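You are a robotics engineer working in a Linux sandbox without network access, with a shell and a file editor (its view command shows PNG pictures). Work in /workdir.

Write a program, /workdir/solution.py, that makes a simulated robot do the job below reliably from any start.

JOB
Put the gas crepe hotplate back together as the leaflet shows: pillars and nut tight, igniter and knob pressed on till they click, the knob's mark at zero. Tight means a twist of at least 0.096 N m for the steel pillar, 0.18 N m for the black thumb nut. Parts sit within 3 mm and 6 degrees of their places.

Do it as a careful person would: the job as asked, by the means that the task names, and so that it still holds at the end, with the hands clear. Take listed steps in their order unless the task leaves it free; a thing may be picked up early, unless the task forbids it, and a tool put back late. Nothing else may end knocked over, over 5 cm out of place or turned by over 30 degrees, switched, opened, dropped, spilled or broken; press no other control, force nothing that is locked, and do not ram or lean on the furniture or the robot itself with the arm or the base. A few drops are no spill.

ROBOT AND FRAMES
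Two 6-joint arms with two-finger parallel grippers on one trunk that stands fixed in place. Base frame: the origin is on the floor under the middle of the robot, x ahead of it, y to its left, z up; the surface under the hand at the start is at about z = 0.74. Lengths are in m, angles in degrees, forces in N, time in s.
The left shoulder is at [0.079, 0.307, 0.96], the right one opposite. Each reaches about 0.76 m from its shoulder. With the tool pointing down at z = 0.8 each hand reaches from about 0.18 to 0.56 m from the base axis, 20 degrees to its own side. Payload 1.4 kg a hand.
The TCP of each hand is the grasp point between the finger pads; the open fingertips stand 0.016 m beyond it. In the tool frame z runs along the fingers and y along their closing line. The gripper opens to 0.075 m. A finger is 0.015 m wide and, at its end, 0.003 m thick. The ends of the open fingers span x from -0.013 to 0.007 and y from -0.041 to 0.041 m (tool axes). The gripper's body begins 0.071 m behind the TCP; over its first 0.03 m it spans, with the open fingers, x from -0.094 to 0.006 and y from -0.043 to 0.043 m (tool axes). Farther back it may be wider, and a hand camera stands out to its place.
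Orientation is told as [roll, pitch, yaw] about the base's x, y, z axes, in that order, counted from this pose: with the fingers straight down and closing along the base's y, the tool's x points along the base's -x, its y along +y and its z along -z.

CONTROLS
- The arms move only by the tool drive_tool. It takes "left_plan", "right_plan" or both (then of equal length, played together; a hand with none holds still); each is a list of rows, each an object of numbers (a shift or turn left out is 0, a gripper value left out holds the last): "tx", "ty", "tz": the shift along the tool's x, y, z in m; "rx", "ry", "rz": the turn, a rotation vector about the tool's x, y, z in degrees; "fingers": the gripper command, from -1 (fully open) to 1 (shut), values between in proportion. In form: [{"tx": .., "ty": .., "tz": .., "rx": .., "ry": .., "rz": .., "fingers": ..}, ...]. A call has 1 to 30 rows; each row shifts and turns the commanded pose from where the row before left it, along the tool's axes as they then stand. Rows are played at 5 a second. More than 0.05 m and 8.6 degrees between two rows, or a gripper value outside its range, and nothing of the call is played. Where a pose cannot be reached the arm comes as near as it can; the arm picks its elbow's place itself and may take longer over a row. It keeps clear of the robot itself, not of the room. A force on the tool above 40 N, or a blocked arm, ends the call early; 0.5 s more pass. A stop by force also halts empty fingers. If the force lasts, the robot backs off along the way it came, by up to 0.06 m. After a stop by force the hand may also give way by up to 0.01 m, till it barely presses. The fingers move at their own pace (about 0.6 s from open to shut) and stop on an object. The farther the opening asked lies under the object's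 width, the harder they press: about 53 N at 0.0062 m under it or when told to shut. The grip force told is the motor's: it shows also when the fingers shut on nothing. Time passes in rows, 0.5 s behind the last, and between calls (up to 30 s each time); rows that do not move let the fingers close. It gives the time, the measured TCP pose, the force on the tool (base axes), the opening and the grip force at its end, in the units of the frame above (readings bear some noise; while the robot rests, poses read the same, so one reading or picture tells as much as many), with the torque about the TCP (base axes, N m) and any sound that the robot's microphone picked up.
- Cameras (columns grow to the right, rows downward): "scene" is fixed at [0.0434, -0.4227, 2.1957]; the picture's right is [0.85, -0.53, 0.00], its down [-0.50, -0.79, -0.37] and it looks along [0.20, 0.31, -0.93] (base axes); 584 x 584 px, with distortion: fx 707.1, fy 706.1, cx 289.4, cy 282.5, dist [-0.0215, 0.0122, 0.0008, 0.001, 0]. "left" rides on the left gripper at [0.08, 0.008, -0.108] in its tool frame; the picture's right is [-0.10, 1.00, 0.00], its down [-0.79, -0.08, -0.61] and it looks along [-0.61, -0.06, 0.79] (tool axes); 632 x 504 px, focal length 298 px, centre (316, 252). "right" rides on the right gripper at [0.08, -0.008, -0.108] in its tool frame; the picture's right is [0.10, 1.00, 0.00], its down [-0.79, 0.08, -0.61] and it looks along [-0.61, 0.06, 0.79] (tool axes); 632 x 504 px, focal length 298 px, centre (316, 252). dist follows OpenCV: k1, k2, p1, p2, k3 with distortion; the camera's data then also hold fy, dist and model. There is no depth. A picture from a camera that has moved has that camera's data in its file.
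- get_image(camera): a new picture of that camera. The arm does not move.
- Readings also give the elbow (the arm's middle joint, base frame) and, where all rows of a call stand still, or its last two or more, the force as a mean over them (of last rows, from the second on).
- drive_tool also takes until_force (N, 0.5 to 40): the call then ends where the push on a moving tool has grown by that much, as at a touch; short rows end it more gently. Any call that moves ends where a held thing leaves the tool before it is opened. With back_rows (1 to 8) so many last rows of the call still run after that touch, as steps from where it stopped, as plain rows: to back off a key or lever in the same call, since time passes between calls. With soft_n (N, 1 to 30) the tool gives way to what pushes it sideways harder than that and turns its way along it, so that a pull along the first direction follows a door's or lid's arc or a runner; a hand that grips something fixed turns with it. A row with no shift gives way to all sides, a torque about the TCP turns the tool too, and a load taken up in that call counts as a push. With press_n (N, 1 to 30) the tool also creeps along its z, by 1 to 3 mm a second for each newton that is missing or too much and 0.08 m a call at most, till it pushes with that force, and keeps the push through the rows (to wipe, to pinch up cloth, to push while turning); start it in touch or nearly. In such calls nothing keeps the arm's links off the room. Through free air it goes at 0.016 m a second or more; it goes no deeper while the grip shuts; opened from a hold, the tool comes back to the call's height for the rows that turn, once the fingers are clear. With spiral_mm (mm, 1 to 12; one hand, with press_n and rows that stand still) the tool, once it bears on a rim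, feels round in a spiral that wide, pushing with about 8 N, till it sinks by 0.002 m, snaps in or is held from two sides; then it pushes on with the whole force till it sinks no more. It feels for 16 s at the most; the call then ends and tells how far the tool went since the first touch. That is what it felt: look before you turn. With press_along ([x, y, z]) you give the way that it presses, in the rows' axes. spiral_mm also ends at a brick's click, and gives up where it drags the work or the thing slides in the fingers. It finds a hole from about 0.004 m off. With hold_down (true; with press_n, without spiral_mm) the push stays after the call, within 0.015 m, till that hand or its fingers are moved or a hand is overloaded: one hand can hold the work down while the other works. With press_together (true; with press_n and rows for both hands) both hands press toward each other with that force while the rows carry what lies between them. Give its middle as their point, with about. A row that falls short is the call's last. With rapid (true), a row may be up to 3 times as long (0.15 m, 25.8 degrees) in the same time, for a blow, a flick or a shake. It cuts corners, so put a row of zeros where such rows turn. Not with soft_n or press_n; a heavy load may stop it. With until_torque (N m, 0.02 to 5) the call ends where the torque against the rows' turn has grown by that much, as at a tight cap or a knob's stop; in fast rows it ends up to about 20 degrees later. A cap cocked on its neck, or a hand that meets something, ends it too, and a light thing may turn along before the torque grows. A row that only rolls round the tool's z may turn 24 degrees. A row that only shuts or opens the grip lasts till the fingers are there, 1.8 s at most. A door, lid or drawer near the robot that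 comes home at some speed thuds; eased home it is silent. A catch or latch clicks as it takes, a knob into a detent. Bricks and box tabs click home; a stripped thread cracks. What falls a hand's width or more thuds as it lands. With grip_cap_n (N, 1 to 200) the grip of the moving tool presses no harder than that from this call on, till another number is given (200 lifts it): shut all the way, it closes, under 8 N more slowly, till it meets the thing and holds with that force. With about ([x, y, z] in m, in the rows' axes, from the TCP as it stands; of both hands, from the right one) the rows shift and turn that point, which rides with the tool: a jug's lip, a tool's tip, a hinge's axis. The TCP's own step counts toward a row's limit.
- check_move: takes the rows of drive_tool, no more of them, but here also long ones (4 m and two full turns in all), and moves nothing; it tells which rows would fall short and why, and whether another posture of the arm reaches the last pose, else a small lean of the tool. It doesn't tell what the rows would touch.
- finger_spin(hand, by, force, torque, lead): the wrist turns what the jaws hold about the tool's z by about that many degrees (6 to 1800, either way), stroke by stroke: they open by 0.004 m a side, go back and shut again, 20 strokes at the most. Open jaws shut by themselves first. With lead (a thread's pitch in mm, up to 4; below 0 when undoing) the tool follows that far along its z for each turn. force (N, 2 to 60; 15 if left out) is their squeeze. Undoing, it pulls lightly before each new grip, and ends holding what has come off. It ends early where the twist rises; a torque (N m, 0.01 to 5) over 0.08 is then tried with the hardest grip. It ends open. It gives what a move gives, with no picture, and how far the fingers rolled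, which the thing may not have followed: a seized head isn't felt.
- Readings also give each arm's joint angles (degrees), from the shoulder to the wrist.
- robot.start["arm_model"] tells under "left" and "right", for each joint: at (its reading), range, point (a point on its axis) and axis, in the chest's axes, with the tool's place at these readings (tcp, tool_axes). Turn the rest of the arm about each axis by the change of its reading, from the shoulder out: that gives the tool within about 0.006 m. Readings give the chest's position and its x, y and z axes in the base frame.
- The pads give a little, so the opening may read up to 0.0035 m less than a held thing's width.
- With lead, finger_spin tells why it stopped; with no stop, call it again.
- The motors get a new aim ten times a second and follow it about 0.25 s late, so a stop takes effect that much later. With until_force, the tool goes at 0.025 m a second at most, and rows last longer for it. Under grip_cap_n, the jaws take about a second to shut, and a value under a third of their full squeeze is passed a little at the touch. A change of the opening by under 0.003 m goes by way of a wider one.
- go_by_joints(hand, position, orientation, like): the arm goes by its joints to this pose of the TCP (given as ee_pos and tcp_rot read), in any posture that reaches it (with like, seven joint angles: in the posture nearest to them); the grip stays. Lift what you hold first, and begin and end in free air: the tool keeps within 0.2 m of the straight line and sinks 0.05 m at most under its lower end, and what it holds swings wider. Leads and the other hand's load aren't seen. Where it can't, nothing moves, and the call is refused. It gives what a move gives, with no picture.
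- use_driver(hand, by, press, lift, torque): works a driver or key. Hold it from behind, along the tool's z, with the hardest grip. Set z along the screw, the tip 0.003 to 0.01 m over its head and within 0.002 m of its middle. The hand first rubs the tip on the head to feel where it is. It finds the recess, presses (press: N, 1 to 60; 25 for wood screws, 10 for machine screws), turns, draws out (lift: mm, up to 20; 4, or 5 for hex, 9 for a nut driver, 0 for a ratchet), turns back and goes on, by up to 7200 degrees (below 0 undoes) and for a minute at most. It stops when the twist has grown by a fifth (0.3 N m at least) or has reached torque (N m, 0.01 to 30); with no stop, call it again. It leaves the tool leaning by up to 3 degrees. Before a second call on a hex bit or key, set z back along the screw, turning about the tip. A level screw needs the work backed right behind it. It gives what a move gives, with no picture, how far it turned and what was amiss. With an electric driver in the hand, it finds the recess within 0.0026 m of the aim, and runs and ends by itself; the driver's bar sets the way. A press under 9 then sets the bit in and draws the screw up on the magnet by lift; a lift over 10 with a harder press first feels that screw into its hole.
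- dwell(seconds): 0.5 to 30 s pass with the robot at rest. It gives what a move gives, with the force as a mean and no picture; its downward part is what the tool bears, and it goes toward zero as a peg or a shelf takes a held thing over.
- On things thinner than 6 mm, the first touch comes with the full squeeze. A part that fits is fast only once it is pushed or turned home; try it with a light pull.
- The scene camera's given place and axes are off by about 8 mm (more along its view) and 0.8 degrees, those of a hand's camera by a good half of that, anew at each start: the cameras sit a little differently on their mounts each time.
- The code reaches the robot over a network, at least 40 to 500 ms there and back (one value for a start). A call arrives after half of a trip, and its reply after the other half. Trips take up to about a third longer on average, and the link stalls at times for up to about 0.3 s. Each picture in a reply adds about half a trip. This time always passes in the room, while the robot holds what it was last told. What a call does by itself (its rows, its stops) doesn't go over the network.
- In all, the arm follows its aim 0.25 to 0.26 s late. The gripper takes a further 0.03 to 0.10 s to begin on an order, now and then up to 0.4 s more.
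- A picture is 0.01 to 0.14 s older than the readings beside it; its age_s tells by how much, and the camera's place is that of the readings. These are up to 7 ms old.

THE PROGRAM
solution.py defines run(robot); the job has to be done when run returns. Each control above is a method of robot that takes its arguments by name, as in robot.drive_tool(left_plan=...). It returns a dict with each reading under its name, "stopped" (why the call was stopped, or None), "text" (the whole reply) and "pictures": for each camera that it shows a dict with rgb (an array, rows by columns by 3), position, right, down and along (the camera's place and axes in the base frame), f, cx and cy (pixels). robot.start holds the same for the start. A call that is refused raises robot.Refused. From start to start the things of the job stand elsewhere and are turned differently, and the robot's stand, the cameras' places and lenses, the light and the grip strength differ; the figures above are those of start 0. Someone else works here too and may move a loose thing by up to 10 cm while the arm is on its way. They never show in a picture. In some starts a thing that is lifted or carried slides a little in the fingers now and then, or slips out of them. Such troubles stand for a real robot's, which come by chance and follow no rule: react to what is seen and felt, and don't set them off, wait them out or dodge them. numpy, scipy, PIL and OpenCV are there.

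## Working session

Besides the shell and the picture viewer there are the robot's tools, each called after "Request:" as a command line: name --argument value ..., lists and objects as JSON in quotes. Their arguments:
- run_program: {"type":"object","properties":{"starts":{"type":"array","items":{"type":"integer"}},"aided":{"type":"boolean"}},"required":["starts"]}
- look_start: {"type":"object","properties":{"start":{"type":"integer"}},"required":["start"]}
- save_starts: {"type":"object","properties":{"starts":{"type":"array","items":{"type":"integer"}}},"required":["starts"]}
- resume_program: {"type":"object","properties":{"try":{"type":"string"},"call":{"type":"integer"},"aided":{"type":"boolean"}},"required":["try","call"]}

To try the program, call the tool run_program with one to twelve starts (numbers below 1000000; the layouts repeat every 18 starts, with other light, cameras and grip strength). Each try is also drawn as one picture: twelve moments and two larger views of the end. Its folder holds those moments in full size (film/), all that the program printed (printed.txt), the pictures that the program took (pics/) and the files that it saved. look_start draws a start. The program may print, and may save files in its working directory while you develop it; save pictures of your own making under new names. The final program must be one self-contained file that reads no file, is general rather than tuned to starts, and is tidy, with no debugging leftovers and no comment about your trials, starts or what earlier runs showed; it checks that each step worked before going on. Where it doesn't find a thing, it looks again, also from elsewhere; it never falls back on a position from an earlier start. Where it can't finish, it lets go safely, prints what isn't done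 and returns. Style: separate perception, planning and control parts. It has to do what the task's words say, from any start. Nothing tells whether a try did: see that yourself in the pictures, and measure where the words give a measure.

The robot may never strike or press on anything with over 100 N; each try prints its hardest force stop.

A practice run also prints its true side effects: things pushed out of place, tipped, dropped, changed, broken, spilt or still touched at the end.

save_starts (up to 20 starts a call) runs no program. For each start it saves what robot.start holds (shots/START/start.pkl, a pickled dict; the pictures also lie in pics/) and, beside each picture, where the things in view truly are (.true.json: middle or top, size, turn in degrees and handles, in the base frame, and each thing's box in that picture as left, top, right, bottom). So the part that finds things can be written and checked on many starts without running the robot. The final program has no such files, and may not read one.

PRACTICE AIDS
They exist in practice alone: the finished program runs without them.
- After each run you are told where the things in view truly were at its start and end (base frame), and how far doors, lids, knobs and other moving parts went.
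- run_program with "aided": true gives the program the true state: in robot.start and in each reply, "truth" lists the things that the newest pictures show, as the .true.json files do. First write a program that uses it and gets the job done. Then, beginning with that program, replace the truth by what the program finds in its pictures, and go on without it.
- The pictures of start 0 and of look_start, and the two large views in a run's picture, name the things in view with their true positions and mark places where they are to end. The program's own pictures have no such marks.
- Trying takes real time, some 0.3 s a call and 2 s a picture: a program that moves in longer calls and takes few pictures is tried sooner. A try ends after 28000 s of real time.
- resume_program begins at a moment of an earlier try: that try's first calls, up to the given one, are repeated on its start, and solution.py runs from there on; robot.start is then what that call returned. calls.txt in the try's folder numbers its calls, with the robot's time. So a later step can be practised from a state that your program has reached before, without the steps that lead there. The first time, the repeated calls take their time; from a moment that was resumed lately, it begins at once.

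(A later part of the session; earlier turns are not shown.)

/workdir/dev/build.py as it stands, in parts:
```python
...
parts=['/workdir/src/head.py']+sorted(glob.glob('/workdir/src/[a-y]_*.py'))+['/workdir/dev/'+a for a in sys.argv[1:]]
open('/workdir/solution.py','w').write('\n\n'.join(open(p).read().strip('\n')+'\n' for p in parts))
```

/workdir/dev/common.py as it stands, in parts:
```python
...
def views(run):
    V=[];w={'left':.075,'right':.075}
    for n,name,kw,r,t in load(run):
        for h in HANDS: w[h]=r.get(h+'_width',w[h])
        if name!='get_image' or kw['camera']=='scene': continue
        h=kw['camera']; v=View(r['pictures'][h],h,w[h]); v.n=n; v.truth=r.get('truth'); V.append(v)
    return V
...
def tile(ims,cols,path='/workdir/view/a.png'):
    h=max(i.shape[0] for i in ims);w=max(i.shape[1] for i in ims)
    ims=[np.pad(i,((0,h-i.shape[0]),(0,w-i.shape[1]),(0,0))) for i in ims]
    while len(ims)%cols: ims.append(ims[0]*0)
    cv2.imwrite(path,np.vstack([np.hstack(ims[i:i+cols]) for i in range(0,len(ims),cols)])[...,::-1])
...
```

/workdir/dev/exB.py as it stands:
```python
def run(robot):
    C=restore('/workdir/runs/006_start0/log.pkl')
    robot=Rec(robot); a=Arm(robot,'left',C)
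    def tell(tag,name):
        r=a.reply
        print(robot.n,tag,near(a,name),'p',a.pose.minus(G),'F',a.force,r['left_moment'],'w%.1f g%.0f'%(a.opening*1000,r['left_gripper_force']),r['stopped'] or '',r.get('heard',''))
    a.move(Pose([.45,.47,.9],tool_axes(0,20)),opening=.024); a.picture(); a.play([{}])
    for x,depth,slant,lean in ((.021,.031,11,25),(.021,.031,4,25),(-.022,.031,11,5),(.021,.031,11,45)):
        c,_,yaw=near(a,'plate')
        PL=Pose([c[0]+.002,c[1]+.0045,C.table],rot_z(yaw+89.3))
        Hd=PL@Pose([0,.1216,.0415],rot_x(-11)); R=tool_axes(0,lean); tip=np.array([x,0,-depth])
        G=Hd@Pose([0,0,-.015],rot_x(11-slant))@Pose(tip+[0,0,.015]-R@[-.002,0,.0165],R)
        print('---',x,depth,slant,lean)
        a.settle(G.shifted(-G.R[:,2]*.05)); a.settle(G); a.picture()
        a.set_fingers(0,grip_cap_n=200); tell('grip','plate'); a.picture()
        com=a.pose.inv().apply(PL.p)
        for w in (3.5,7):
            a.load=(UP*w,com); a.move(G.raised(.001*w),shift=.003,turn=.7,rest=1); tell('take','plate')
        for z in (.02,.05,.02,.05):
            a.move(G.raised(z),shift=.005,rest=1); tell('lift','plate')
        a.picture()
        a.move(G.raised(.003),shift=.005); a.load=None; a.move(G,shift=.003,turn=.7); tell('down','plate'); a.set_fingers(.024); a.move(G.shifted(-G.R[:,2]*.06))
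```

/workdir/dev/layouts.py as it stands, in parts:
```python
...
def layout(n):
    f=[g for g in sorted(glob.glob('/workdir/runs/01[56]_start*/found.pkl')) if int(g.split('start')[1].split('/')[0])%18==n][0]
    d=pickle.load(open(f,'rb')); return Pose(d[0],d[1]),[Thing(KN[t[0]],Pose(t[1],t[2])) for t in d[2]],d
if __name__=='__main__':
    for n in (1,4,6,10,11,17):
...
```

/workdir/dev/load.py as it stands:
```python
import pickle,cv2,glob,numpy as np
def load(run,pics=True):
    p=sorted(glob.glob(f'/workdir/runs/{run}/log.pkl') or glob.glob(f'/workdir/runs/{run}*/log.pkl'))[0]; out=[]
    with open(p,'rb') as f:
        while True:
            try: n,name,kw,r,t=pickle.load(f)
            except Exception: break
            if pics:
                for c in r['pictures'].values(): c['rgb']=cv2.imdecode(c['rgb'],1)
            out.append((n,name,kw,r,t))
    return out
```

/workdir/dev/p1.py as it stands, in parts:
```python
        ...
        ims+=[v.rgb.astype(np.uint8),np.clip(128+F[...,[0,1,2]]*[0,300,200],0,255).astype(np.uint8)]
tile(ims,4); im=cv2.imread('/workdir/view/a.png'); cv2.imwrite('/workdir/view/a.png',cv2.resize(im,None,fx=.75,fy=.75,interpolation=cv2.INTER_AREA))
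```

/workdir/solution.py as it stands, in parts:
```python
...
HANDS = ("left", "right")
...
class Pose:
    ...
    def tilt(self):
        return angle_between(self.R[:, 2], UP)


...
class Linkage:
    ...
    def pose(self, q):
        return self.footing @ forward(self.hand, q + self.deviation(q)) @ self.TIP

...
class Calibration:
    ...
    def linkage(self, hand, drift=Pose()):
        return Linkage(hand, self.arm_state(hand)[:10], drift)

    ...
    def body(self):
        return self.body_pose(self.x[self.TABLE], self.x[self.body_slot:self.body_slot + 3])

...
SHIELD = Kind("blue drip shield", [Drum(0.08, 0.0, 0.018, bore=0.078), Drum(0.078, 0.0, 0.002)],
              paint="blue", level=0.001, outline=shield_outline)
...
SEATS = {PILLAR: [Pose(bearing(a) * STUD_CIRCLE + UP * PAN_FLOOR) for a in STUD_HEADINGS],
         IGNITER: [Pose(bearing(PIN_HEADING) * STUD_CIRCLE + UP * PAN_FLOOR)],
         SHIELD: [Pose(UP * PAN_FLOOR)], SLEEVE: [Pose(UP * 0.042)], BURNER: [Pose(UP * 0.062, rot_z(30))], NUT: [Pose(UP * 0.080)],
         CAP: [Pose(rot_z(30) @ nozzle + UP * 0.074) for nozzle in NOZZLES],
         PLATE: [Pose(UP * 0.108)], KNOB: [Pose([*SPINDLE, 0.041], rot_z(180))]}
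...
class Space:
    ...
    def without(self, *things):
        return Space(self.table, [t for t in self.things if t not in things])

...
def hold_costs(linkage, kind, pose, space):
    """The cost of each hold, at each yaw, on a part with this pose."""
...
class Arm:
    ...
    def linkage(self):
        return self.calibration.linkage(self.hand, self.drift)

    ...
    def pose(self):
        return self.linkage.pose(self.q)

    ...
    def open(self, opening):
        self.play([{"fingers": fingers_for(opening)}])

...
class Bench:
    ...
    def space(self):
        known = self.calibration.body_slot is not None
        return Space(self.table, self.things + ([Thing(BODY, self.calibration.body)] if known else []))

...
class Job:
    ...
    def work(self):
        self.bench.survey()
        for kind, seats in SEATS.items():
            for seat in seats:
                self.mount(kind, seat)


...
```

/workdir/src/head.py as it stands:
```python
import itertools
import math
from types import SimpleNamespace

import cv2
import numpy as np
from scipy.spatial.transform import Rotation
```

```bash
cd /workdir; head -62 runs/017_start73/trace.txt | cut -c1-200; echo ....; grep -A32 "== white" runs/017_start73/trace.txt | cut -c1-200;  echo; tail -32 runs/017_start76/trace.txt | cut -c1-200 | grep -v "^ "
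```

```text
125 257s == steel pillar left True cost 0.0 lean 0 [243.9 508.1 754.1] 
127 290s watch 0.63/69 [ 1.  -0.2  0.1  0.1  0.1 -0. ] tru [-2.8  0.4  0.1] T0 Y-70 z12 #1
129 292s watch 0.65/67 [ 0.  -0.1  0.1  0.1  0.  -0. ] tru [-2.8  0.2  0.2] T0 Y-70 z12 #2
130 296s down [-0.5 -0.4  2.9  0.1 -0.5  0.1] 
131 298s down [ 0.2 -0.7  0.  -0.1 -0.2 -0. ] 
132 300s grip 17.2 35.1 
133 300s in hand 0.68/38 [ 0.2  0.5  0.   0.5  0.4 -0. ] #3
137 309s in hand 0.44/38 [ 0.1  0.2 -0.   0.2 -0.1 -0. ] #4
137 309s sight True drift [-1.8  0.6 -0.2 -0.1 -0.   0.1] part [-4.   3.5 28.9  0.3  0.5 -0.2] tru [-1.3  0.6 -0.1] T1 Y-10 z69 
140 315s in hand 0.58/37 [ 0.2  0.3 -0.   0.  -0.2  0. ] #5
140 315s sight True drift [-0.6  0.3 -0.3 -0.1 -0.1  0. ] part [-0.5  0.7 11.7  0.2  0.3 -0.2] tru [-0.8 -0.2 -0.3] T0 Y-10 z52 
143 323s over [0. 0. 0.] [-1.3  0.2 11.5  0.2  0.3 -0. ] 
144 325s lower 3.5 [-0.9 -0.1  2.8 -0.1  0.1  0.3]  
145 327s lower -2.0 [ 0.2  0.9  3.2 -0.1 -0.1  0.3]  
149 331s watch 0.60/69 [ 1.1 -2.1  1.5 -0.7  1.   0. ] tru [ 0.3 -1.4  0.9] T0 Y-10 z43 #6
149 331s strokes left 382.5 182.5 9.999999999999975 
151 335s watch 0.71/67 [-1.4  1.4  0.5  0.4 -0.4 -0. ] tru [-1.5 -0.3  1.6] T0 Y-10 z43 #7
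154 341s watch 0.62/67 [ 0.  -0.2 -0.3 -0.  -0.3  0. ] tru [-1.7 -0.4  1.3] T0 Y-10 z43 #8
155 344s down [-0.2 -0.8  2.5 -0.2 -0.1  0.1] 
156 347s down [-0.6  0.2  0.9 -0.1  0.1  0.1] 
157 348s grip 17.2 29.2 
158 355s stroke 200.0 [ 0.4 -1.   0.5 -0.4 -0.   0.6] [-0.11, -0.07, 0.05] [-2.0, 0.3, -0.7]  
161 364s grip 17.4 28.3 
162 370s stroke 400.0 [ 1.2  0.7 -1.4 -0.1 -0.3  0.4] [-0.03, 0.17, 0.01] [-0.9, 1.3, 0.0]  
165 379s grip 17.3 29.4 
166 385s stroke 600.0 [ 1.2  0.5  2.  -0.1 -0.2  0.2] [-0.01, -0.07, 0.05] [-3.4, 0.2, -0.5]  
169 394s grip 17.3 29.1 
170 401s stroke 800.0 [ 1.9  0.3  2.4 -0.2 -0.2  0.5] [-0.1, -0.13, -0.01] [2.2, 0.0, 1.3]  
173 409s grip 17.2 28.6 
174 416s stroke 1000.0 [ 1.   0.2 -0.9  0.   0.4  0.4] [-0.07, -0.3, 0.0] [-3.9, 1.2, 0.3]  
177 424s grip 17.3 28.7 
178 431s stroke 1200.0 [1.8 1.  1.1 0.2 0.1 1.4] [-0.04, -0.15, 0.16] [0.7, -0.7, 0.1]  
181 440s grip 17.3 28.8 
182 446s stroke 1400.0 [ 2.7  2.5  0.5  0.3 -0.   1.7] [0.02, -0.03, 0.18] [2.5, -0.6, 0.6]  
185 455s grip 17.3 29.4 
186 462s stroke 1600.0 [ 0.  -1.8  3.6 -0.7  0.4  1.2] [-0.02, -0.13, 0.2] [-1.1, -0.6, -0.1]  
192 473s watch 0.72/69 [ 0.2 -0.9 -1.5  0.1  0.4 -0. ] tru [-1.4 -1.3  2.5] T0 Y-10 z40 #9
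192 473s == steel pillar left True cost 0.0 lean 0 [203.7 524.8 742.1] 
194 480s watch 0.56/69 [ 2.1  2.2  0.1  0.1  0.  -0. ] tru [-3.1  2.8 -1.8] T0 Y101 z0 #10
196 482s watch 0.54/67 [-1.4 -0.   0.   0.1  0.  -0. ] tru [-4.5  2.8 -1.7] T0 Y101 z0 #11
197 485s down [-0.3  0.2  1.9  0.  -0.1  0.2] 
199 491s down [ 0.1  1.  -0.   0.1 -0.   0.3] 
200 492s grip 17.2 35.3 
201 492s in hand 0.76/38 [ 1.3  1.1  0.1  0.6  0.5 -0. ] #12
204 500s in hand 0.67/38 [-0.  -0.2  0.2 -0.2 -0.2  0. ] #13
204 500s sight True drift [ 0.6 -0.6  0.8  0.  -0.1  0.1] part [-1.1 -1.4 30.1 -0.2  0.1  0. ] tru [-0.2 -0.4 -0.9] T1 Y102 z71 
206 503s in hand 0.63/37 [-0.  -0.   0.1 -0.1  0.1 -0. ] #14
206 503s sight True drift [ 0.6 -0.6  0.7 -0.  -0.   0. ] part [ 0.  -0.4 14.  -0.   0.1 -0.2] tru [-0.1 -0.5 -1. ] T1 Y102 z55 
209 511s over [0. 0. 0.] [ 0.3 -0.6 14.2  0.  -0.1 -0. ] 
210 513s lower 6.2 [ 0.7 -0.4  9.1 -0.1 -0.2 -0.2]  
211 515s lower -1.8 [ 2.  -0.2  1.9 -0.2 -0.4 -0. ]  
212 516s lower -2.0 [ 2.  -0.5  1.7 -0.1 -0.5 -0. ]  
216 521s watch 0.56/67 [-0.3  0.1  0.5  0.1  0.1 -0. ] tru [-1.5 -0.1  0.5] T0 Y102 z43 #15
216 521s strokes left 450.0 250.0 9.999999999999975 
218 526s watch 0.62/67 [ 0.4 -0.8  0.6 -0.3 -0.2  0. ] tru [-1.2 -0.4  0.6] T0 Y102 z43 #16
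220 529s watch 0.60/71 [-0.  -0.3  0.5 -0.1 -0.  -0. ] tru [-1.2 -0.5  1. ] T0 Y102 z43 #17
221 532s down [ 1.2  0.4  2.6 -0.1 -0.4 -0. ] 
222 535s down [-0.   0.4 -0.2 -0.1  0.2 -0.1] 
223 536s grip 17.0 29.7 
224 543s stroke 200.0 [ 1.4  1.2 -0.4  0.2  0.   0.4] [0.07, 0.08, 0.04] [1.7, 0.0, -0.5]  
227 552s grip 17.5 28.0 
228 558s stroke 400.0 [ 1.7  1.7 -1.   0.2  0.   0.6] [0.01, -0.16, 0.04] [1.5, -1.4, 0.0]  
....
325 852s == white igniter left True cost 0.8 lean 10 [324.8 486.5 742.1] 
327 858s watch 0.98/58 [ 2.7  0.2  0.1  0.   0.1 -0. ] tru [-1.3  1.6 -3.4] T0 Y72 z0 #28
330 864s watch 0.83/60 [ 0.4  0.5  0.1  0.   0.  -0. ] tru [-0.9  2.1 -3.4] T0 Y72 z0 #29
331 867s down [ 0.6 -0.4  3.8  0.1 -0.5 -0.1] 
333 872s down [-0.6 -1.  -0.9 -0.1  0.1 -0. ] 
334 873s grip 15.0 23.8 
335 873s in hand 0.92/30 [-1.  -0.7  0.  -1.2  0.6  0. ] #30
339 882s in hand 0.88/28 [-0.6  0.2  1.6  0.2  1.  -0. ] #31
339 882s sight True drift [0.7 0.2 0.5 0.1 0.  0.1] part [ 0.5  1.5 35.6  0.3  0.7  0. ] tru [ 0.4 -0.  -0.9] T1 Y73 z76 
341 885s in hand 0.85/29 [ 0.1  0.2  0.1  0.4 -0.1  0. ] #32
341 885s sight True drift [ 0.2  0.1  0.5  0.1 -0.   0. ] part [-1.   0.1 17.1  0.4  0.3  0. ] tru [ 0.7 -0.4 -1.4] T1 Y73 z58 
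343 891s over [0. 0. 0.] [ 0.3 -0.  15.1  0.  -0.1 -0. ] 
344 893s lower 7.1 [ 1.5  0.4  7.4 -0.1 -0.3  0.1]  
345 895s lower -0.9 [ 1.4  0.2 -0.3 -0.1 -0.1 -0. ]  
346 896s lower -2.0 [ 0.6 -0.8  0.  -0.1 -0.2 -0.1]  
347 897s press 2 [ 2.2  0.  -1.6 -0.2 -0.4 -0. ] snap 
351 902s watch 0.94/56 [ 0.1 -0.  -0.6 -0.  -0.1  0. ] tru [-1.5 -0.3  1.9] T0 Y73 z40 #33
351 902s Traceback (most recent call last):
  File "solution.py", line 2120, in run
    try: job.work(); print('done',robot.t)
         ~~~~~~~~^^
  File "solution.py", line 2055, in work
    self.mount(kind, seat)
    ~~~~~~~~~~^^^^^^^^^^^^
  File "solution.py", line 2027, in mount
    leg = self.choose_leg(kind, seat)
  File "solution.py", line 2021, in choose_leg
    raise Setback(f"no {kind.name} is within reach")
<run_path>.Setback: no blue drip shield is within reach
 

93 234s sight True drift [-0.4  0.6 -0.2 -0.1 -0.1 -0.1] part [-3.9  4.1 20.1 -0.8 -0.2  0.1] tru [-0.5 -0.5 -1.9] T2 Y-163 z62 
96 241s in hand 0.74/44 [ 0.3 -0.   0.2 -0.  -0.2 -0. ] #5
96 241s sight True drift [-0.8  0.3 -0.7 -0.  -0.1 -0. ] part [-1.5 -0.5 13.4  0.  -0.   0.1] tru [-0.1 -0.6 -1.6] T2 Y-163 z55 
99 250s over [0. 0. 0.] [ 0.3 -0.3 17.  -0.1 -0.2 -0.1] 
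100 252s lower 9.0 [ 1.  -0.3  8.5  0.  -0.2  0. ]  
101 254s lower 1.0 [ 2.1 -0.4  0.8 -0.2 -0.3  0. ]  
102 256s lower -2.0 [ 1.1 -1.6 -0.3 -0.3 -0.4  0. ]  
106 261s watch 0.68/67 [ 0.6 -0.4  0.1 -0.  -0.1 -0. ] tru [-1.   0.5 -0.1] T0 Y-164 z43 #6
106 261s strokes left 105.0 10.0 44.0 
108 266s watch 0.50/69 [ 2.9 -4.9 -1.   0.   0.   0. ] tru [ 1.9 -4.4 -1.1] T0 Y-164 z43 #7
110 273s Traceback (most recent call last):
<run_path>.Setback: the left arm stopped: stopped in row 10 (left hand): the force on the tool passed its limit at 40 N (the readings are from after the stop); the commanded pose is now the measured o
```

```bash
cd /workdir; grep -A45 "== blue" runs/017_start83/trace.txt | cut -c1-200
```

```text
378 932s == blue drip shield right True cost 0.4 lean 0 [ 584.9 -177.7  741.5] 
381 941s watch 0.86/76 [-0.  -0.2  0.1 -0.1 -0.1 -0. ] tru [-1.5 -1.4 -0.4] T0 Y2 z0 #35
384 946s watch 0.77/74 [ 0.1  0.6  0.2 -0.1 -0.1  0. ] tru [-1.4 -0.8 -0.2] T0 Y2 z0 #36
385 950s down [-1.6 -0.6  0.8 -0.   0.2  0. ] 
387 955s down [ 0.7  0.8  1.4 -0.  -0.  -0.1] 
388 956s grip 4.5 52.9 
389 956s in hand 0.56/54 [-6.3  0.7 -1.1  0.8  1.1 -1.4] #37
392 963s in hand 0.28/54 [ 1.5  0.9 -1.5  0.7 -0.9  0.7] #38
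392 963s sight True drift [-1.   0.2 -3.2 -0.2  1.  -0.2] part [-4.1 -4.1 64.2 -1.   2.3  0. ] tru [ 2.8 -0.5  8.2] T9 Y59 z80 
395 969s in hand 0.21/54 [-0.   0.3  0.1 -0.1  0.4  0. ] #39
395 969s sight True drift [-0.6  0.2 -2.8  0.   1.  -0.1] part [ 1.  -1.3 60.7  0.3 -0.1  0. ] tru [ 2.4 -1.   8.7] T7 Y59 z80 
398 977s over [0. 0. 0.] [ 0.4 -0.2 57.1 -0.1  0.1  0.1] 
399 979s lower 49.1 [ 1.  -1.2 49.4 -0.1  0.1 -0.3]  
400 981s lower 41.1 [ 1.8  1.4 45.7  0.3 -0.4 -0.2]  
401 983s lower 33.1 [ 2.2  1.6 37.   0.3 -0.4  0. ]  
402 985s lower 25.1 [ 2.   2.  28.3  0.3 -0.5  0.1]  
403 987s lower 17.1 [ 2.5  1.  20.4  0.1 -0.3 -0.1]  
404 989s lower 9.1 [ 3.2  1.3 14.3  0.4 -0.2 -0.2]  
405 989s in hand 0.26/54 [ 0.2  0.3  0.7 -0.5 -0.2  0. ] #40
405 989s sight True drift [ 0.4 -0.  -0.5  0.3  0.2 -0.1] part [ 4.   1.  16.5  0.6 -1.  -0.1] tru [ 1.3 -0.7  9.5] T5 Y58 z38 
407 992s in hand 0.28/54 [-0.2  0.2  0.5 -0.3  0.5 -0.1] #41
407 992s sight True drift [-0.4 -0.3 -3.2 -0.2  1.  -0.2] part [ 0.8 -1.5 52.9 -0.7  1.  -0.1] tru [ 2.4 -0.   8.9] T8 Y59 z71 
409 998s over [0. 0. 0.] [ 0.2 -0.4 55.9 -0.2 -0.1 -0.1] 
410 1000s lower 47.9 [-0.3  0.4 51.7  0.  -0.2 -0.1]  
411 1002s lower 39.9 [ 1.   1.8 45.7  0.4 -0.6 -0.3]  
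412 1002s in hand 0.32/53 [-0.   0.2  0.7 -0.5 -0.2 -0.1] #42
412 1002s sight True drift [ 0.6 -0.9 -2.6 -0.1  1.  -0.3] part [ 2.   1.1 46.3  0.5 -0.7 -0.4] tru [ 1.4 -0.7  8.3] T6 Y58 z68 
414 1004s in hand 0.21/54 [-0.2  0.4 -0.3  0.2  0.5 -0.1] #43
414 1004s sight True drift [ 0.6 -1.4 -2.9 -0.3  1.  -0.3] part [-0.   0.1 57.6 -0.2 -0.  -0.4] tru [ 2.4 -0.5  8.6] T7 Y58 z78 
417 1012s over [1.6 0.  0. ] [-0.5  0.1 56.4  0.   0.  -0.2] 
418 1014s lower 48.4 [-1.1  0.1 49.6 -0.2  0.1  0.1]  
419 1016s lower 40.4 [ 2.2  0.5 44.9  0.  -0.3 -0.1]  
420 1018s lower 32.4 [ 1.7 -0.1 36.  -0.1 -0.3  0. ]  
421 1020s lower 24.4 [ 2.4  0.  27.2 -0.  -0.4 -0.1]  
422 1021s lower 16.4 [ 1.8  1.1 19.9 -0.2 -0.4  0.1]  
423 1023s lower 8.4 [ 1.5  0.7 14.3  0.  -0.3  0. ]  
424 1023s in hand 0.30/54 [-0.   0.3  0.6 -0.4 -0.3 -0.1] #44
424 1023s sight True drift [ 1.  -0.4 -0.3  0.2  0.2 -0.1] part [ 3.2  1.4 17.   0.6 -1.1  0.2] tru [ 1.5 -0.3 10. ] T6 Y58 z38 
426 1027s in hand 0.27/54 [-0.3  0.5 -0.3  0.2  0.4 -0.1] #45
426 1027s sight True drift [-0.1 -0.8 -3.2 -0.1  1.  -0.2] part [ 0.8 -0.2 54.  -0.5  1.  -0.1] tru [2.5 0.2 9. ] T8 Y58 z72 
429 1035s over [-1.6  0.   0. ] [ 0.6  0.9 57.2  0.1 -0.3  0.1] 
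430 1037s lower 49.2 [ 0.8 -0.1 51.2 -0.1 -0.  -0.1]  
431 1039s lower 41.2 [ 1.7  1.2 46.8  0.3 -0.4 -0.1]  
432 1039s in hand 0.31/54 [-0.2  0.3  0.4 -0.3  0.  -0.2] #46
432 1039s sight True drift [ 0.4 -0.4 -2.6  0.2  1.  -0.2] part [ 0.6  1.4 47.5  0.6 -0.4 -0.1] tru [ 1.  -0.3  8.5] T6 Y58 z70 
434 1041s in hand 0.20/54 [-0.5  0.5 -0.5  0.3  0.7 -0.2] #47
```

```bash
cd /workdir; cat > dev/pv.py <<'EOF'
import sys,glob,cv2,numpy as np
# pv.py cols scale run:k[:x0,y0,x1,y1] ...
cols,sc=int(sys.argv[1]),float(sys.argv[2]); ims=[]
for a in sys.argv[3:]:
    p=a.split(':'); d=sorted(glob.glob('/workdir/runs/*_start'+p[0]) if '_' not in p[0] else glob.glob('/workdir/runs/'+p[0]))[-1]
    for k in p[1].split(','):
        im=cv2.imread(d+'/dbg/%03d.jpg'%int(k))
        if len(p)>2: x0,y0,x1,y1=map(int,p[2].split(',')); im=im[2*y0:2*y1,2*x0:2*x1]
        im=cv2.resize(im,None,fx=sc/2,fy=sc/2,interpolation=cv2.INTER_AREA); cv2.putText(im,p[0]+':'+k,(3,14),0,.5,(0,255,255),1); ims.append(im)
h=max(i.shape[0] for i in ims);w=max(i.shape[1] for i in ims)
ims=[np.pad(i,((0,h-i.shape[0]),(0,w-i.shape[1]),(0,0))) for i in ims]
while len(ims)%cols: ims.append(ims[0]*0)
cv2.imwrite('/workdir/view/a.png',np.vstack([np.hstack(ims[i:i+cols]) for i in range(0,len(ims),cols)]))
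EOF
python3 dev/pv.py 2 1.1 83:36,37,38,40; grep -n "^1[01][0-9]\|^ *1[01][0-9]" runs/017_start76/calls.txt | tail -5 | cut -c1-200
```

```text
106:106 261.1 s get_image
107:107 266.1 s drive_tool
108:108 266.4 s get_image
109:109 269.7 s drive_tool
110:110 272.6 s drive_tool
```

View /workdir/view/a.png

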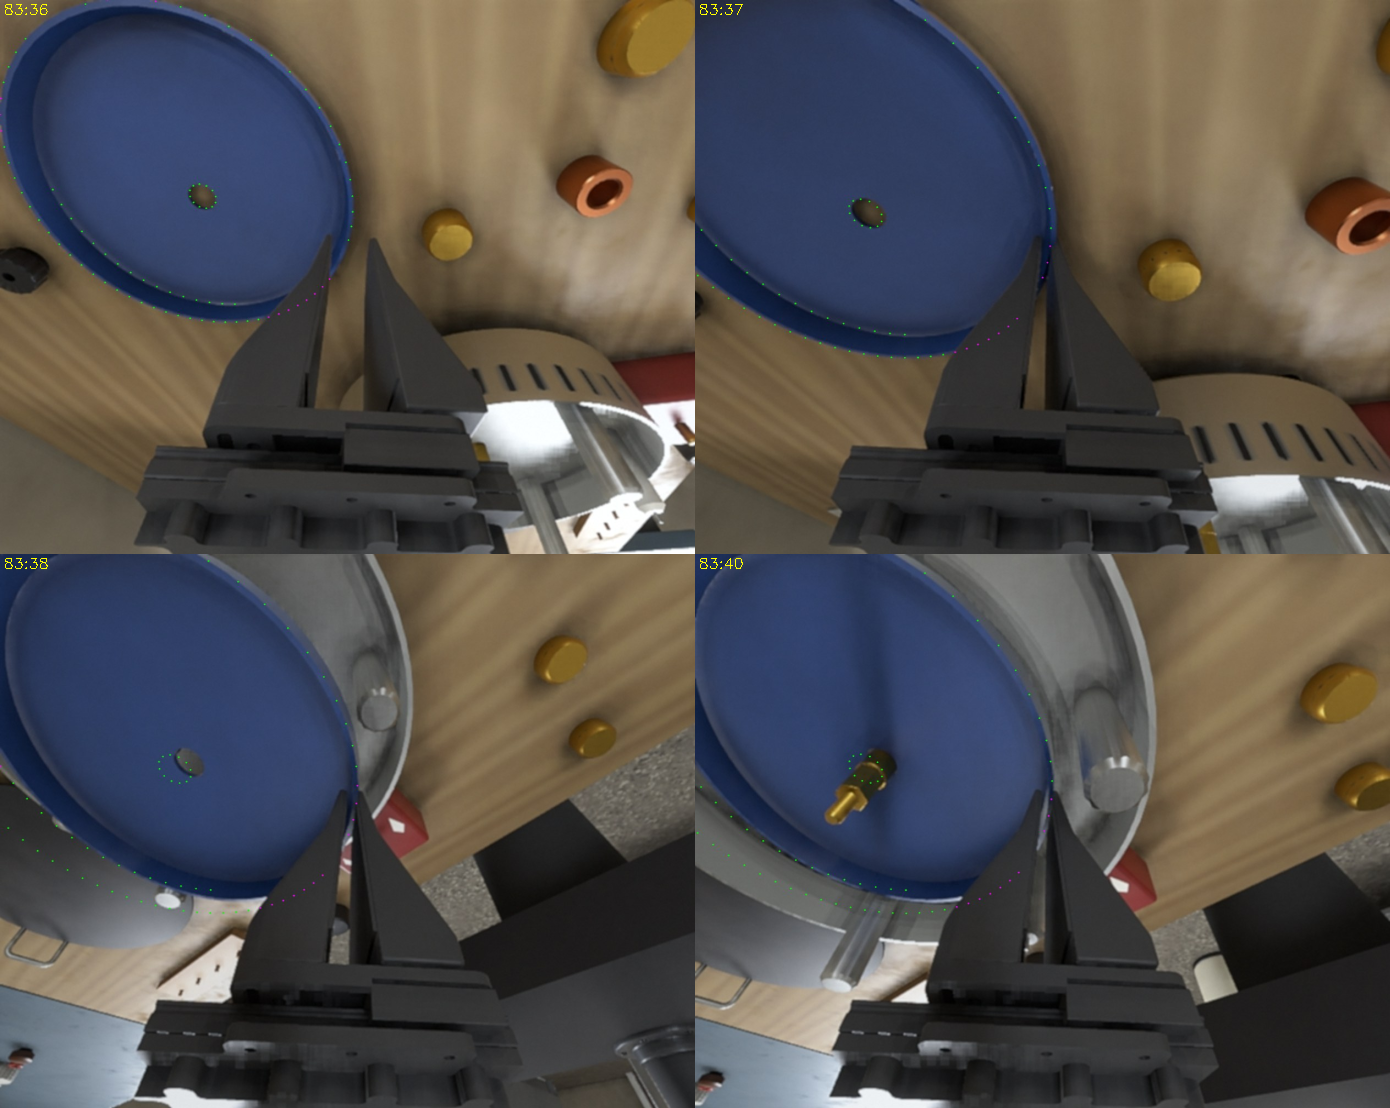

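```bash
cd /workdir/dev; cat > lg.py <<'EOF'
import sys
from load import *
L=load(sys.argv[1],False); a,b=map(int,sys.argv[2].split('-')); h=sys.argv[3]
for n,name,kw,r,t in L:
    if a<=n<=b and name=='drive_tool':
        rows=kw.get(h+'_plan')
        if rows: print(n,'%.1f'%r['time_s'],len(rows),'q',r[h+'_joint angles'],'F',r[h+'_wrist_force'],r[h+'_moment'],'w %.1f'%(1000*r[h+'_width']),(r['stopped'] or '')[:60],r.get('heard',''))
EOF
python3 lg.py 017_start76 90-110 left; python3 pv.py 3 0.75 76:5,6,7; python3 - <<'EOF'
from common import *
V=views('017_start73'); print(len(V)); 
ims=[cv2.resize(v.rgb.astype(np.uint8),None,fx=.3,fy=.3,interpolation=cv2.INTER_AREA) for v in V[:56:1] if v.hand=='right'][:32]
tile(ims,8,'/workdir/view/b.png')
EOF
```

```text
90 225.6 4 q [20.7, -10.6, 0.0, 155.1, 25.4, 125.8, 78.2] F [0.3, 0.8, -1.5] [-0.01, -0.06, -0.04] w 17.2  
91 232.6 30 q [32.1, 56.1, 0.0, 53.8, 29.7, 90.4, 2.6] F [-3.0, 2.6, -3.1] [-0.03, -0.04, 0.02] w 17.2  
92 234.1 3 q [32.3, 56.1, 0.0, 53.7, 30.0, 90.5, 2.7] F [0.1, 0.0, -1.7] [-0.01, -0.03, 0.01] w 17.2  
94 237.7 10 q [32.6, 59.4, 0.0, 48.8, 32.3, 91.2, 2.6] F [-3.3, 1.9, -1.8] [0.01, 0.0, 0.01] w 17.2  
95 240.6 10 q [32.8, 59.1, 0.0, 49.0, 32.4, 91.3, 2.7] F [7.1, -4.6, -1.2] [0.01, 0.05, -0.01] w 17.2  
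97 244.4 10 q [32.5, 59.1, 0.0, 48.3, 32.6, 90.8, 2.2] F [-2.1, 0.6, -1.4] [0.0, 0.01, -0.02] w 17.2  
98 247.2 10 q [32.7, 60.0, 0.0, 48.0, 32.7, 91.2, 2.8] F [3.1, -1.6, -1.4] [0.04, 0.03, 0.0] w 17.2  
99 250.1 10 q [32.6, 59.2, 0.0, 48.2, 33.0, 91.1, 2.4] F [0.7, -1.4, -1.2] [0.0, 0.0, -0.01] w 17.2  
100 252.1 6 q [32.7, 59.7, 0.0, 49.1, 31.4, 91.2, 2.5] F [-11.5, 6.9, -2.1] [-0.07, -0.09, -0.02] w 17.2  
101 254.1 6 q [32.5, 60.1, 0.0, 50.3, 29.7, 91.0, 2.5] F [-8.7, 5.2, -2.3] [-0.03, -0.04, 0.07] w 17.2  
102 255.5 3 q [32.7, 59.9, 0.0, 50.9, 29.3, 91.1, 2.6] F [1.8, -2.0, 0.9] [-0.01, 0.19, 0.0] w 17.2  
103 256.6 1 q [32.8, 59.9, 0.0, 50.9, 29.2, 91.1, 2.6] F [1.7, 0.1, -0.4] [-0.03, 0.11, -0.03] w 17.2  
104 257.8 1 q [32.7, 59.8, 0.0, 50.7, 28.9, 91.1, 2.6] F [-0.7, 0.0, -0.2] [0.04, 0.05, -0.03] w 30.0  
105 260.8 11 q [32.7, 58.1, 0.0, 40.4, 38.9, 91.1, 2.7] F [-1.8, 1.7, -1.8] [-0.03, -0.02, 0.03] w 30.0  
107 266.1 15 q [39.8, 66.5, 0.0, 26.0, 51.9, 124.2, 46.0] F [-0.3, 0.5, -0.2] [-0.01, 0.02, 0.02] w 30.0  
109 269.7 10 q [40.1, 70.6, 0.0, 28.3, 52.6, 124.1, 46.6] F [-14.0, 13.6, -5.5] [0.01, 0.02, -0.02] w 30.0  
110 272.6 10 q [39.9, 68.5, 0.0, 27.2, 51.1, 124.0, 46.4] F [5.2, -5.0, 0.1] [0.05, 0.1, 0.02] w 30.0 stopped in row 10 (left hand): the force on the tool passed  
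93
```

View /workdir/view/a.png

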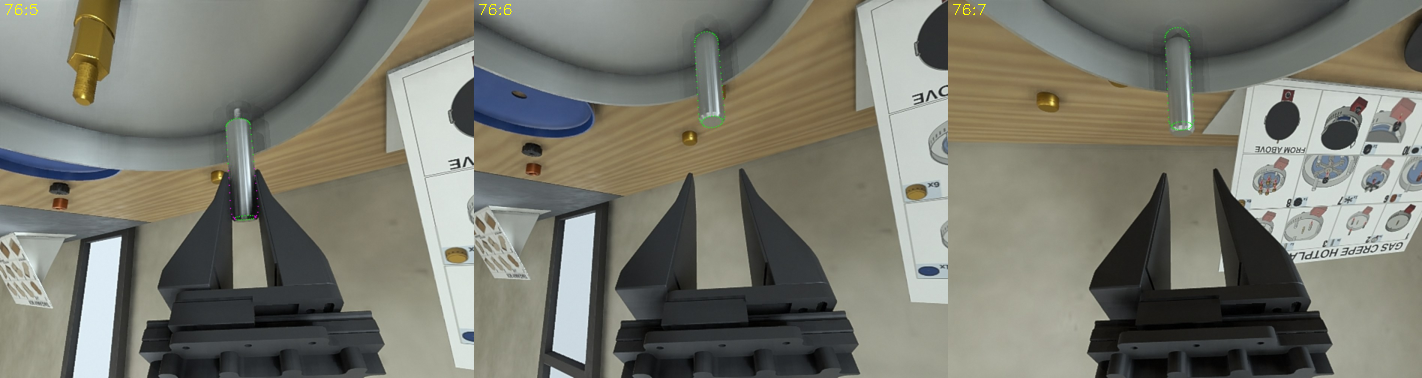

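View /workdir/view/b.png

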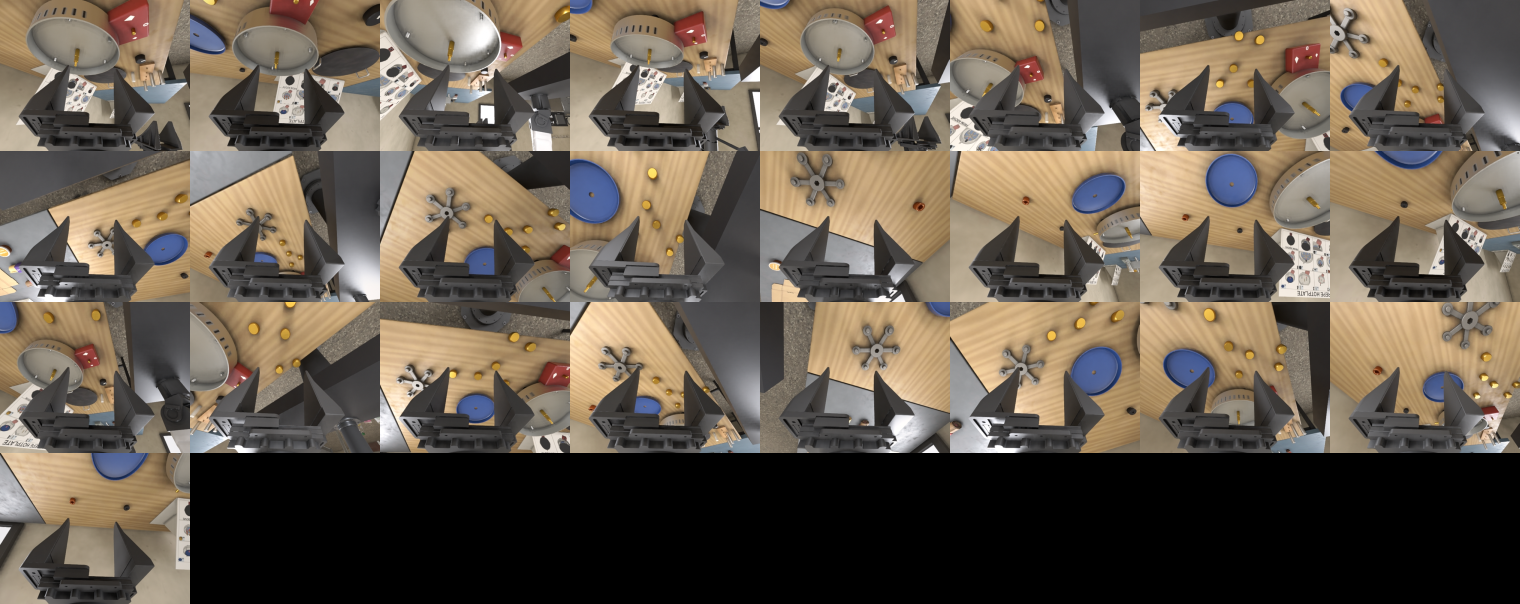

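```bash
cd /workdir/dev; cat > replay.py <<'EOF'
import sys,os,glob,time
def replay(run,upto=10**9,src=None):
    d=glob.glob('/workdir/runs/'+run)[0]; G={'__name__':'x'}
    exec(compile(open(src or d+'/solution.py').read(),'sol','exec'),G)
    class Stop(BaseException): pass
    class Fake:
        start={}; Refused=type('Refused',(Exception,),{})
        def __getattr__(s,n):
            def f(**k): raise Stop()
            return f
    os.makedirs('/tmp/rp',exist_ok=True); os.chdir('/tmp/rp')
    import pickle
    n=0
    with open(d+'/log.pkl','rb') as f:
        while True:
            try: n=pickle.load(f)[0]
            except Exception: break
    robot=G['DBG'].robot=G['Rec'](Fake(),d+'/log.pkl',min(n,upto)); G['DBG'].f=open('trace.txt','w')
    job=G['Job'](robot)
    try: job.work()
    except (Stop,Exception) as e: print('ended',repr(e),robot.n)
    return G,job
EOF
cat > r1.py <<'EOF'
from replay import *
t=time.time(); G,job=replay('017_start73'); globals().update({k:v for k,v in G.items() if k!='__name__'}); B=job.bench; print(time.time()-t)
for t in B.things: print(t.kind.name,t.pose.p*1000,t.pose.tilt.__round__(),round(t.merit,2))
sh=[t for t in B.things if t.kind is SHIELD][0]; sp=B.space.without(sh)
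for h in HANDS:
    L=B.calibration.linkage(h); print(h,hold_costs(L,SHIELD,sh.pose,sp).min(1),hold_costs(L,SHIELD,B.calibration.body@SEATS[SHIELD][0],sp).min(1))
EOF
OMP_NUM_THREADS=1 python3 r1.py
```

```text
ended Setback('no blue drip shield is within reach') 351
142.96334290504456
leaflet [624.1 443.4 742.1] 0 0.31
baking plate [475.5 464.3 742.1] 0 0.57
blue drip shield [482.3 -68.6 742.1] 0 0.54
star burner [ 379.9 -279.   742.1] 0 0.62
peg board [263.1 511.2 742.1] 0 0.66
copper sleeve [ 676.3 -221.8  742.1] 0 0.65
gas knob [279.5 353.9 742.1] 0 0.72
black thumb nut [690.6  34.9 742.1] 0 0.57
white igniter [338.3 176.7 788.7] 0 0.69
steel pillar [386.6  91.1 790.8] 1 0.51
steel pillar [532.2 175.7 786.5] 1 0.46
steel pillar [386.9 259.4 788.9] 0 0.43
brass flame cap [348.1  21.6 742.1] 0 0.63
brass flame cap [287.1 -26.7 742.1] 0 0.62
brass flame cap [ 328.9 -162.8  742.1] 0 0.6
brass flame cap [219.   61.  742.1] 0 0.58
brass flame cap [327.  -79.8 742.1] 0 0.55
brass flame cap [199.4   4.8 742.1] 0 0.47
left [inf inf inf inf inf inf inf inf inf inf inf inf inf inf inf inf inf inf inf inf] [2.2 1.1 0.8 0.8 0.4 0.4 0.8 0.8 1.  1.  1.1 1.1 1.5 1.5 2.  2.  2.5 2.5 2.9 2.9]
right [inf inf inf inf inf inf inf inf inf inf inf inf inf inf inf inf inf inf inf inf] [inf inf inf inf inf inf inf inf 1.6 1.6 1.1 1.1 1.5 1.5 2.  2.  2.5 inf 2.9 inf]
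```

```bash
cd /workdir; for s in 73 83; do grep "stroke" runs/017_start$s/trace.txt | python3 -c "
import sys,re
o=''
for l in sys.stdin:
    if 'strokes' in l: print(o); o=l.split('strokes')[1].strip()[:22]+' | '; continue
    n=[float(x) for x in re.findall(r'-?\d+\.\d*',l.split('stroke')[1])]
    o+='%d:%.1f/%.2f '%(n[0],n[6],n[9])
print(o)"; done; grep -h "sight\|over\|lower" runs/017_start83/trace.txt | head -24 | cut -c1-170
```

```text
left 382.5 182.5 9.999 | 200:0.6/0.05 400:0.4/0.01 600:0.2/0.05 800:0.5/-0.01 1000:0.4/0.00 1200:1.4/0.16 1400:1.7/0.18 1600:1.2/0.20 
left 450.0 250.0 9.999 | 200:0.4/0.04 400:0.6/0.04 600:0.5/0.01 800:0.4/0.02 1000:0.4/0.03 1200:1.9/0.16 1400:1.7/0.24 1600:2.1/0.24 
left 427.5 227.5 9.999 | 200:0.8/-0.01 400:0.6/0.07 600:0.7/0.03 800:0.1/0.00 1000:0.9/0.05 1200:1.8/0.18 1400:2.0/0.26 1600:2.0/0.28 

left 420.0 290.0 29.99 | 130:-0.1/0.02 260:0.0/0.04 390:0.2/0.09 520:0.1/0.04 650:-0.3/0.06 780:-0.2/0.04 910:-0.1/0.02 1040:-0.3/0.03 1170:0.5/0.16 1300:1.0/0.19 1430:0.5/0.13 1560:0.6/0.09 
left 437.5 237.5 9.999 | 200:0.4/0.07 400:0.6/-0.01 600:0.5/0.07 800:0.3/0.05 1000:0.3/0.03 1200:1.7/0.17 1400:2.1/0.20 1600:1.9/0.24 
left 397.5 197.5 0.0 | 200:-0.0/-0.04 400:0.2/0.05 600:0.1/0.01 800:0.2/0.00 1000:0.4/-0.01 1200:1.6/0.20 1400:1.5/0.20 1600:1.7/0.23 
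147 318s sight True drift [-0.3  0.4 -0.4 -0.  -0.  -0. ] part [-5.3  5.6 24.4  0.6  0.8  0.1] tru [-3.3  1.1 -0.6] T2 Y-109 z65 
150 324s sight True drift [ 0.7  0.4  0.1  0.1 -0.  -0. ] part [ 1.9 -0.7 18.2  0.2 -0.4 -0.2] tru [-2.  -1.1  0.2] T0 Y-109 z57 
153 332s over [0. 0. 0.] [ 1.1 -2.  15.3 -0.2 -0.5 -0.3] 
154 334s lower 7.3 [-1.1  0.8  3.7  0.2  0.5  0.5]  
155 336s lower -0.7 [-0.9 -1.3  4.2  0.   0.1  0.2]  
156 337s lower -2.0 [ 0.3  0.3  4.2 -0.3 -0.3  0.4]  
231 530s sight True drift [-0.1  0.2  0.6  0.   0.1  0.2] part [ 0.4  1.4 31.2  0.2 -0.2  0.2] tru [-1.3 -1.   1.2] T0 Y-74 z70 
234 535s sight True drift [-0.5  0.2  0.5 -0.   0.1  0.1] part [ 0.7 -1.  16.6 -0.  -0.  -0.1] tru [-1.9 -1.2  0.6] T0 Y-74 z56 
236 541s over [0. 0. 0.] [ 0.3 -0.4 13.4  0.1 -0.  -0. ] 
237 543s lower 5.4 [ 0.9  0.1  4.3 -0.1  0.1  0.2]  
238 544s lower -2.0 [-0.1 -1.7  3.3 -0.3 -0.   0.1]  
296 714s sight True drift [ 0.8  0.2  0.4 -0.  -0.   0. ] part [ 0.2  0.2 28.8  0.7  0.  -0. ] tru [-1.2 -1.5 -0.2] T1 Y-84 z68 
299 719s sight True drift [0.5 0.2 0.3 0.1 0.  0. ] part [-1.   0.8 13.3 -0.  -0.1 -0.1] tru [-0.5 -1.3  0.3] T0 Y-84 z53 
302 727s over [0. 0. 0.] [ 0.4 -0.  14.5  0.1 -0.1 -0.2] 
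303 729s lower 6.5 [-0.1 -1.2  6.4 -0.1 -0.  -0.1]  
304 731s lower -1.5 [ 0.8 -1.3  3.5 -0.4 -0.5 -0.1]  
364 907s sight True drift [ 0.9  0.3  0.2  0.  -0.1  0.1] part [ 1.4  0.6 33.1  0.1 -0.  -0.1] tru [-1.1 -1.1  0.6] T1 Y142 z72 
367 912s sight True drift [ 1.1  0.3  0.2  0.  -0.1  0.1] part [ 1.1  0.2 16.8  0.1 -0.2  0.3] tru [-0.5 -0.5  1.3] T1 Y143 z56 
370 920s over [0. 0. 0.] [ 1.7 -0.  16.7 -0.2 -0.3  0. ] 
371 922s lower 8.7 [ 0.4 -0.3 11.2  0.1 -0.2  0.2]  
372 924s lower 0.7 [ 0.6 -0.7  2.6 -0.  -0.2  0.1]  
373 925s lower -2.0 [ 0.5 -0.4  1.7 -0.  -0.2  0.1]  
392 963s sight True drift [-1.   0.2 -3.2 -0.2  1.  -0.2] part [-4.1 -4.1 64.2 -1.   2.3  0. ] tru [ 2.8 -0.5  8.2] T9 Y59 z80 
395 969s sight True drift [-0.6  0.2 -2.8  0.   1.  -0.1] part [ 1.  -1.3 60.7  0.3 -0.1  0. ] tru [ 2.4 -1.   8.7] T7 Y59 z80 
```

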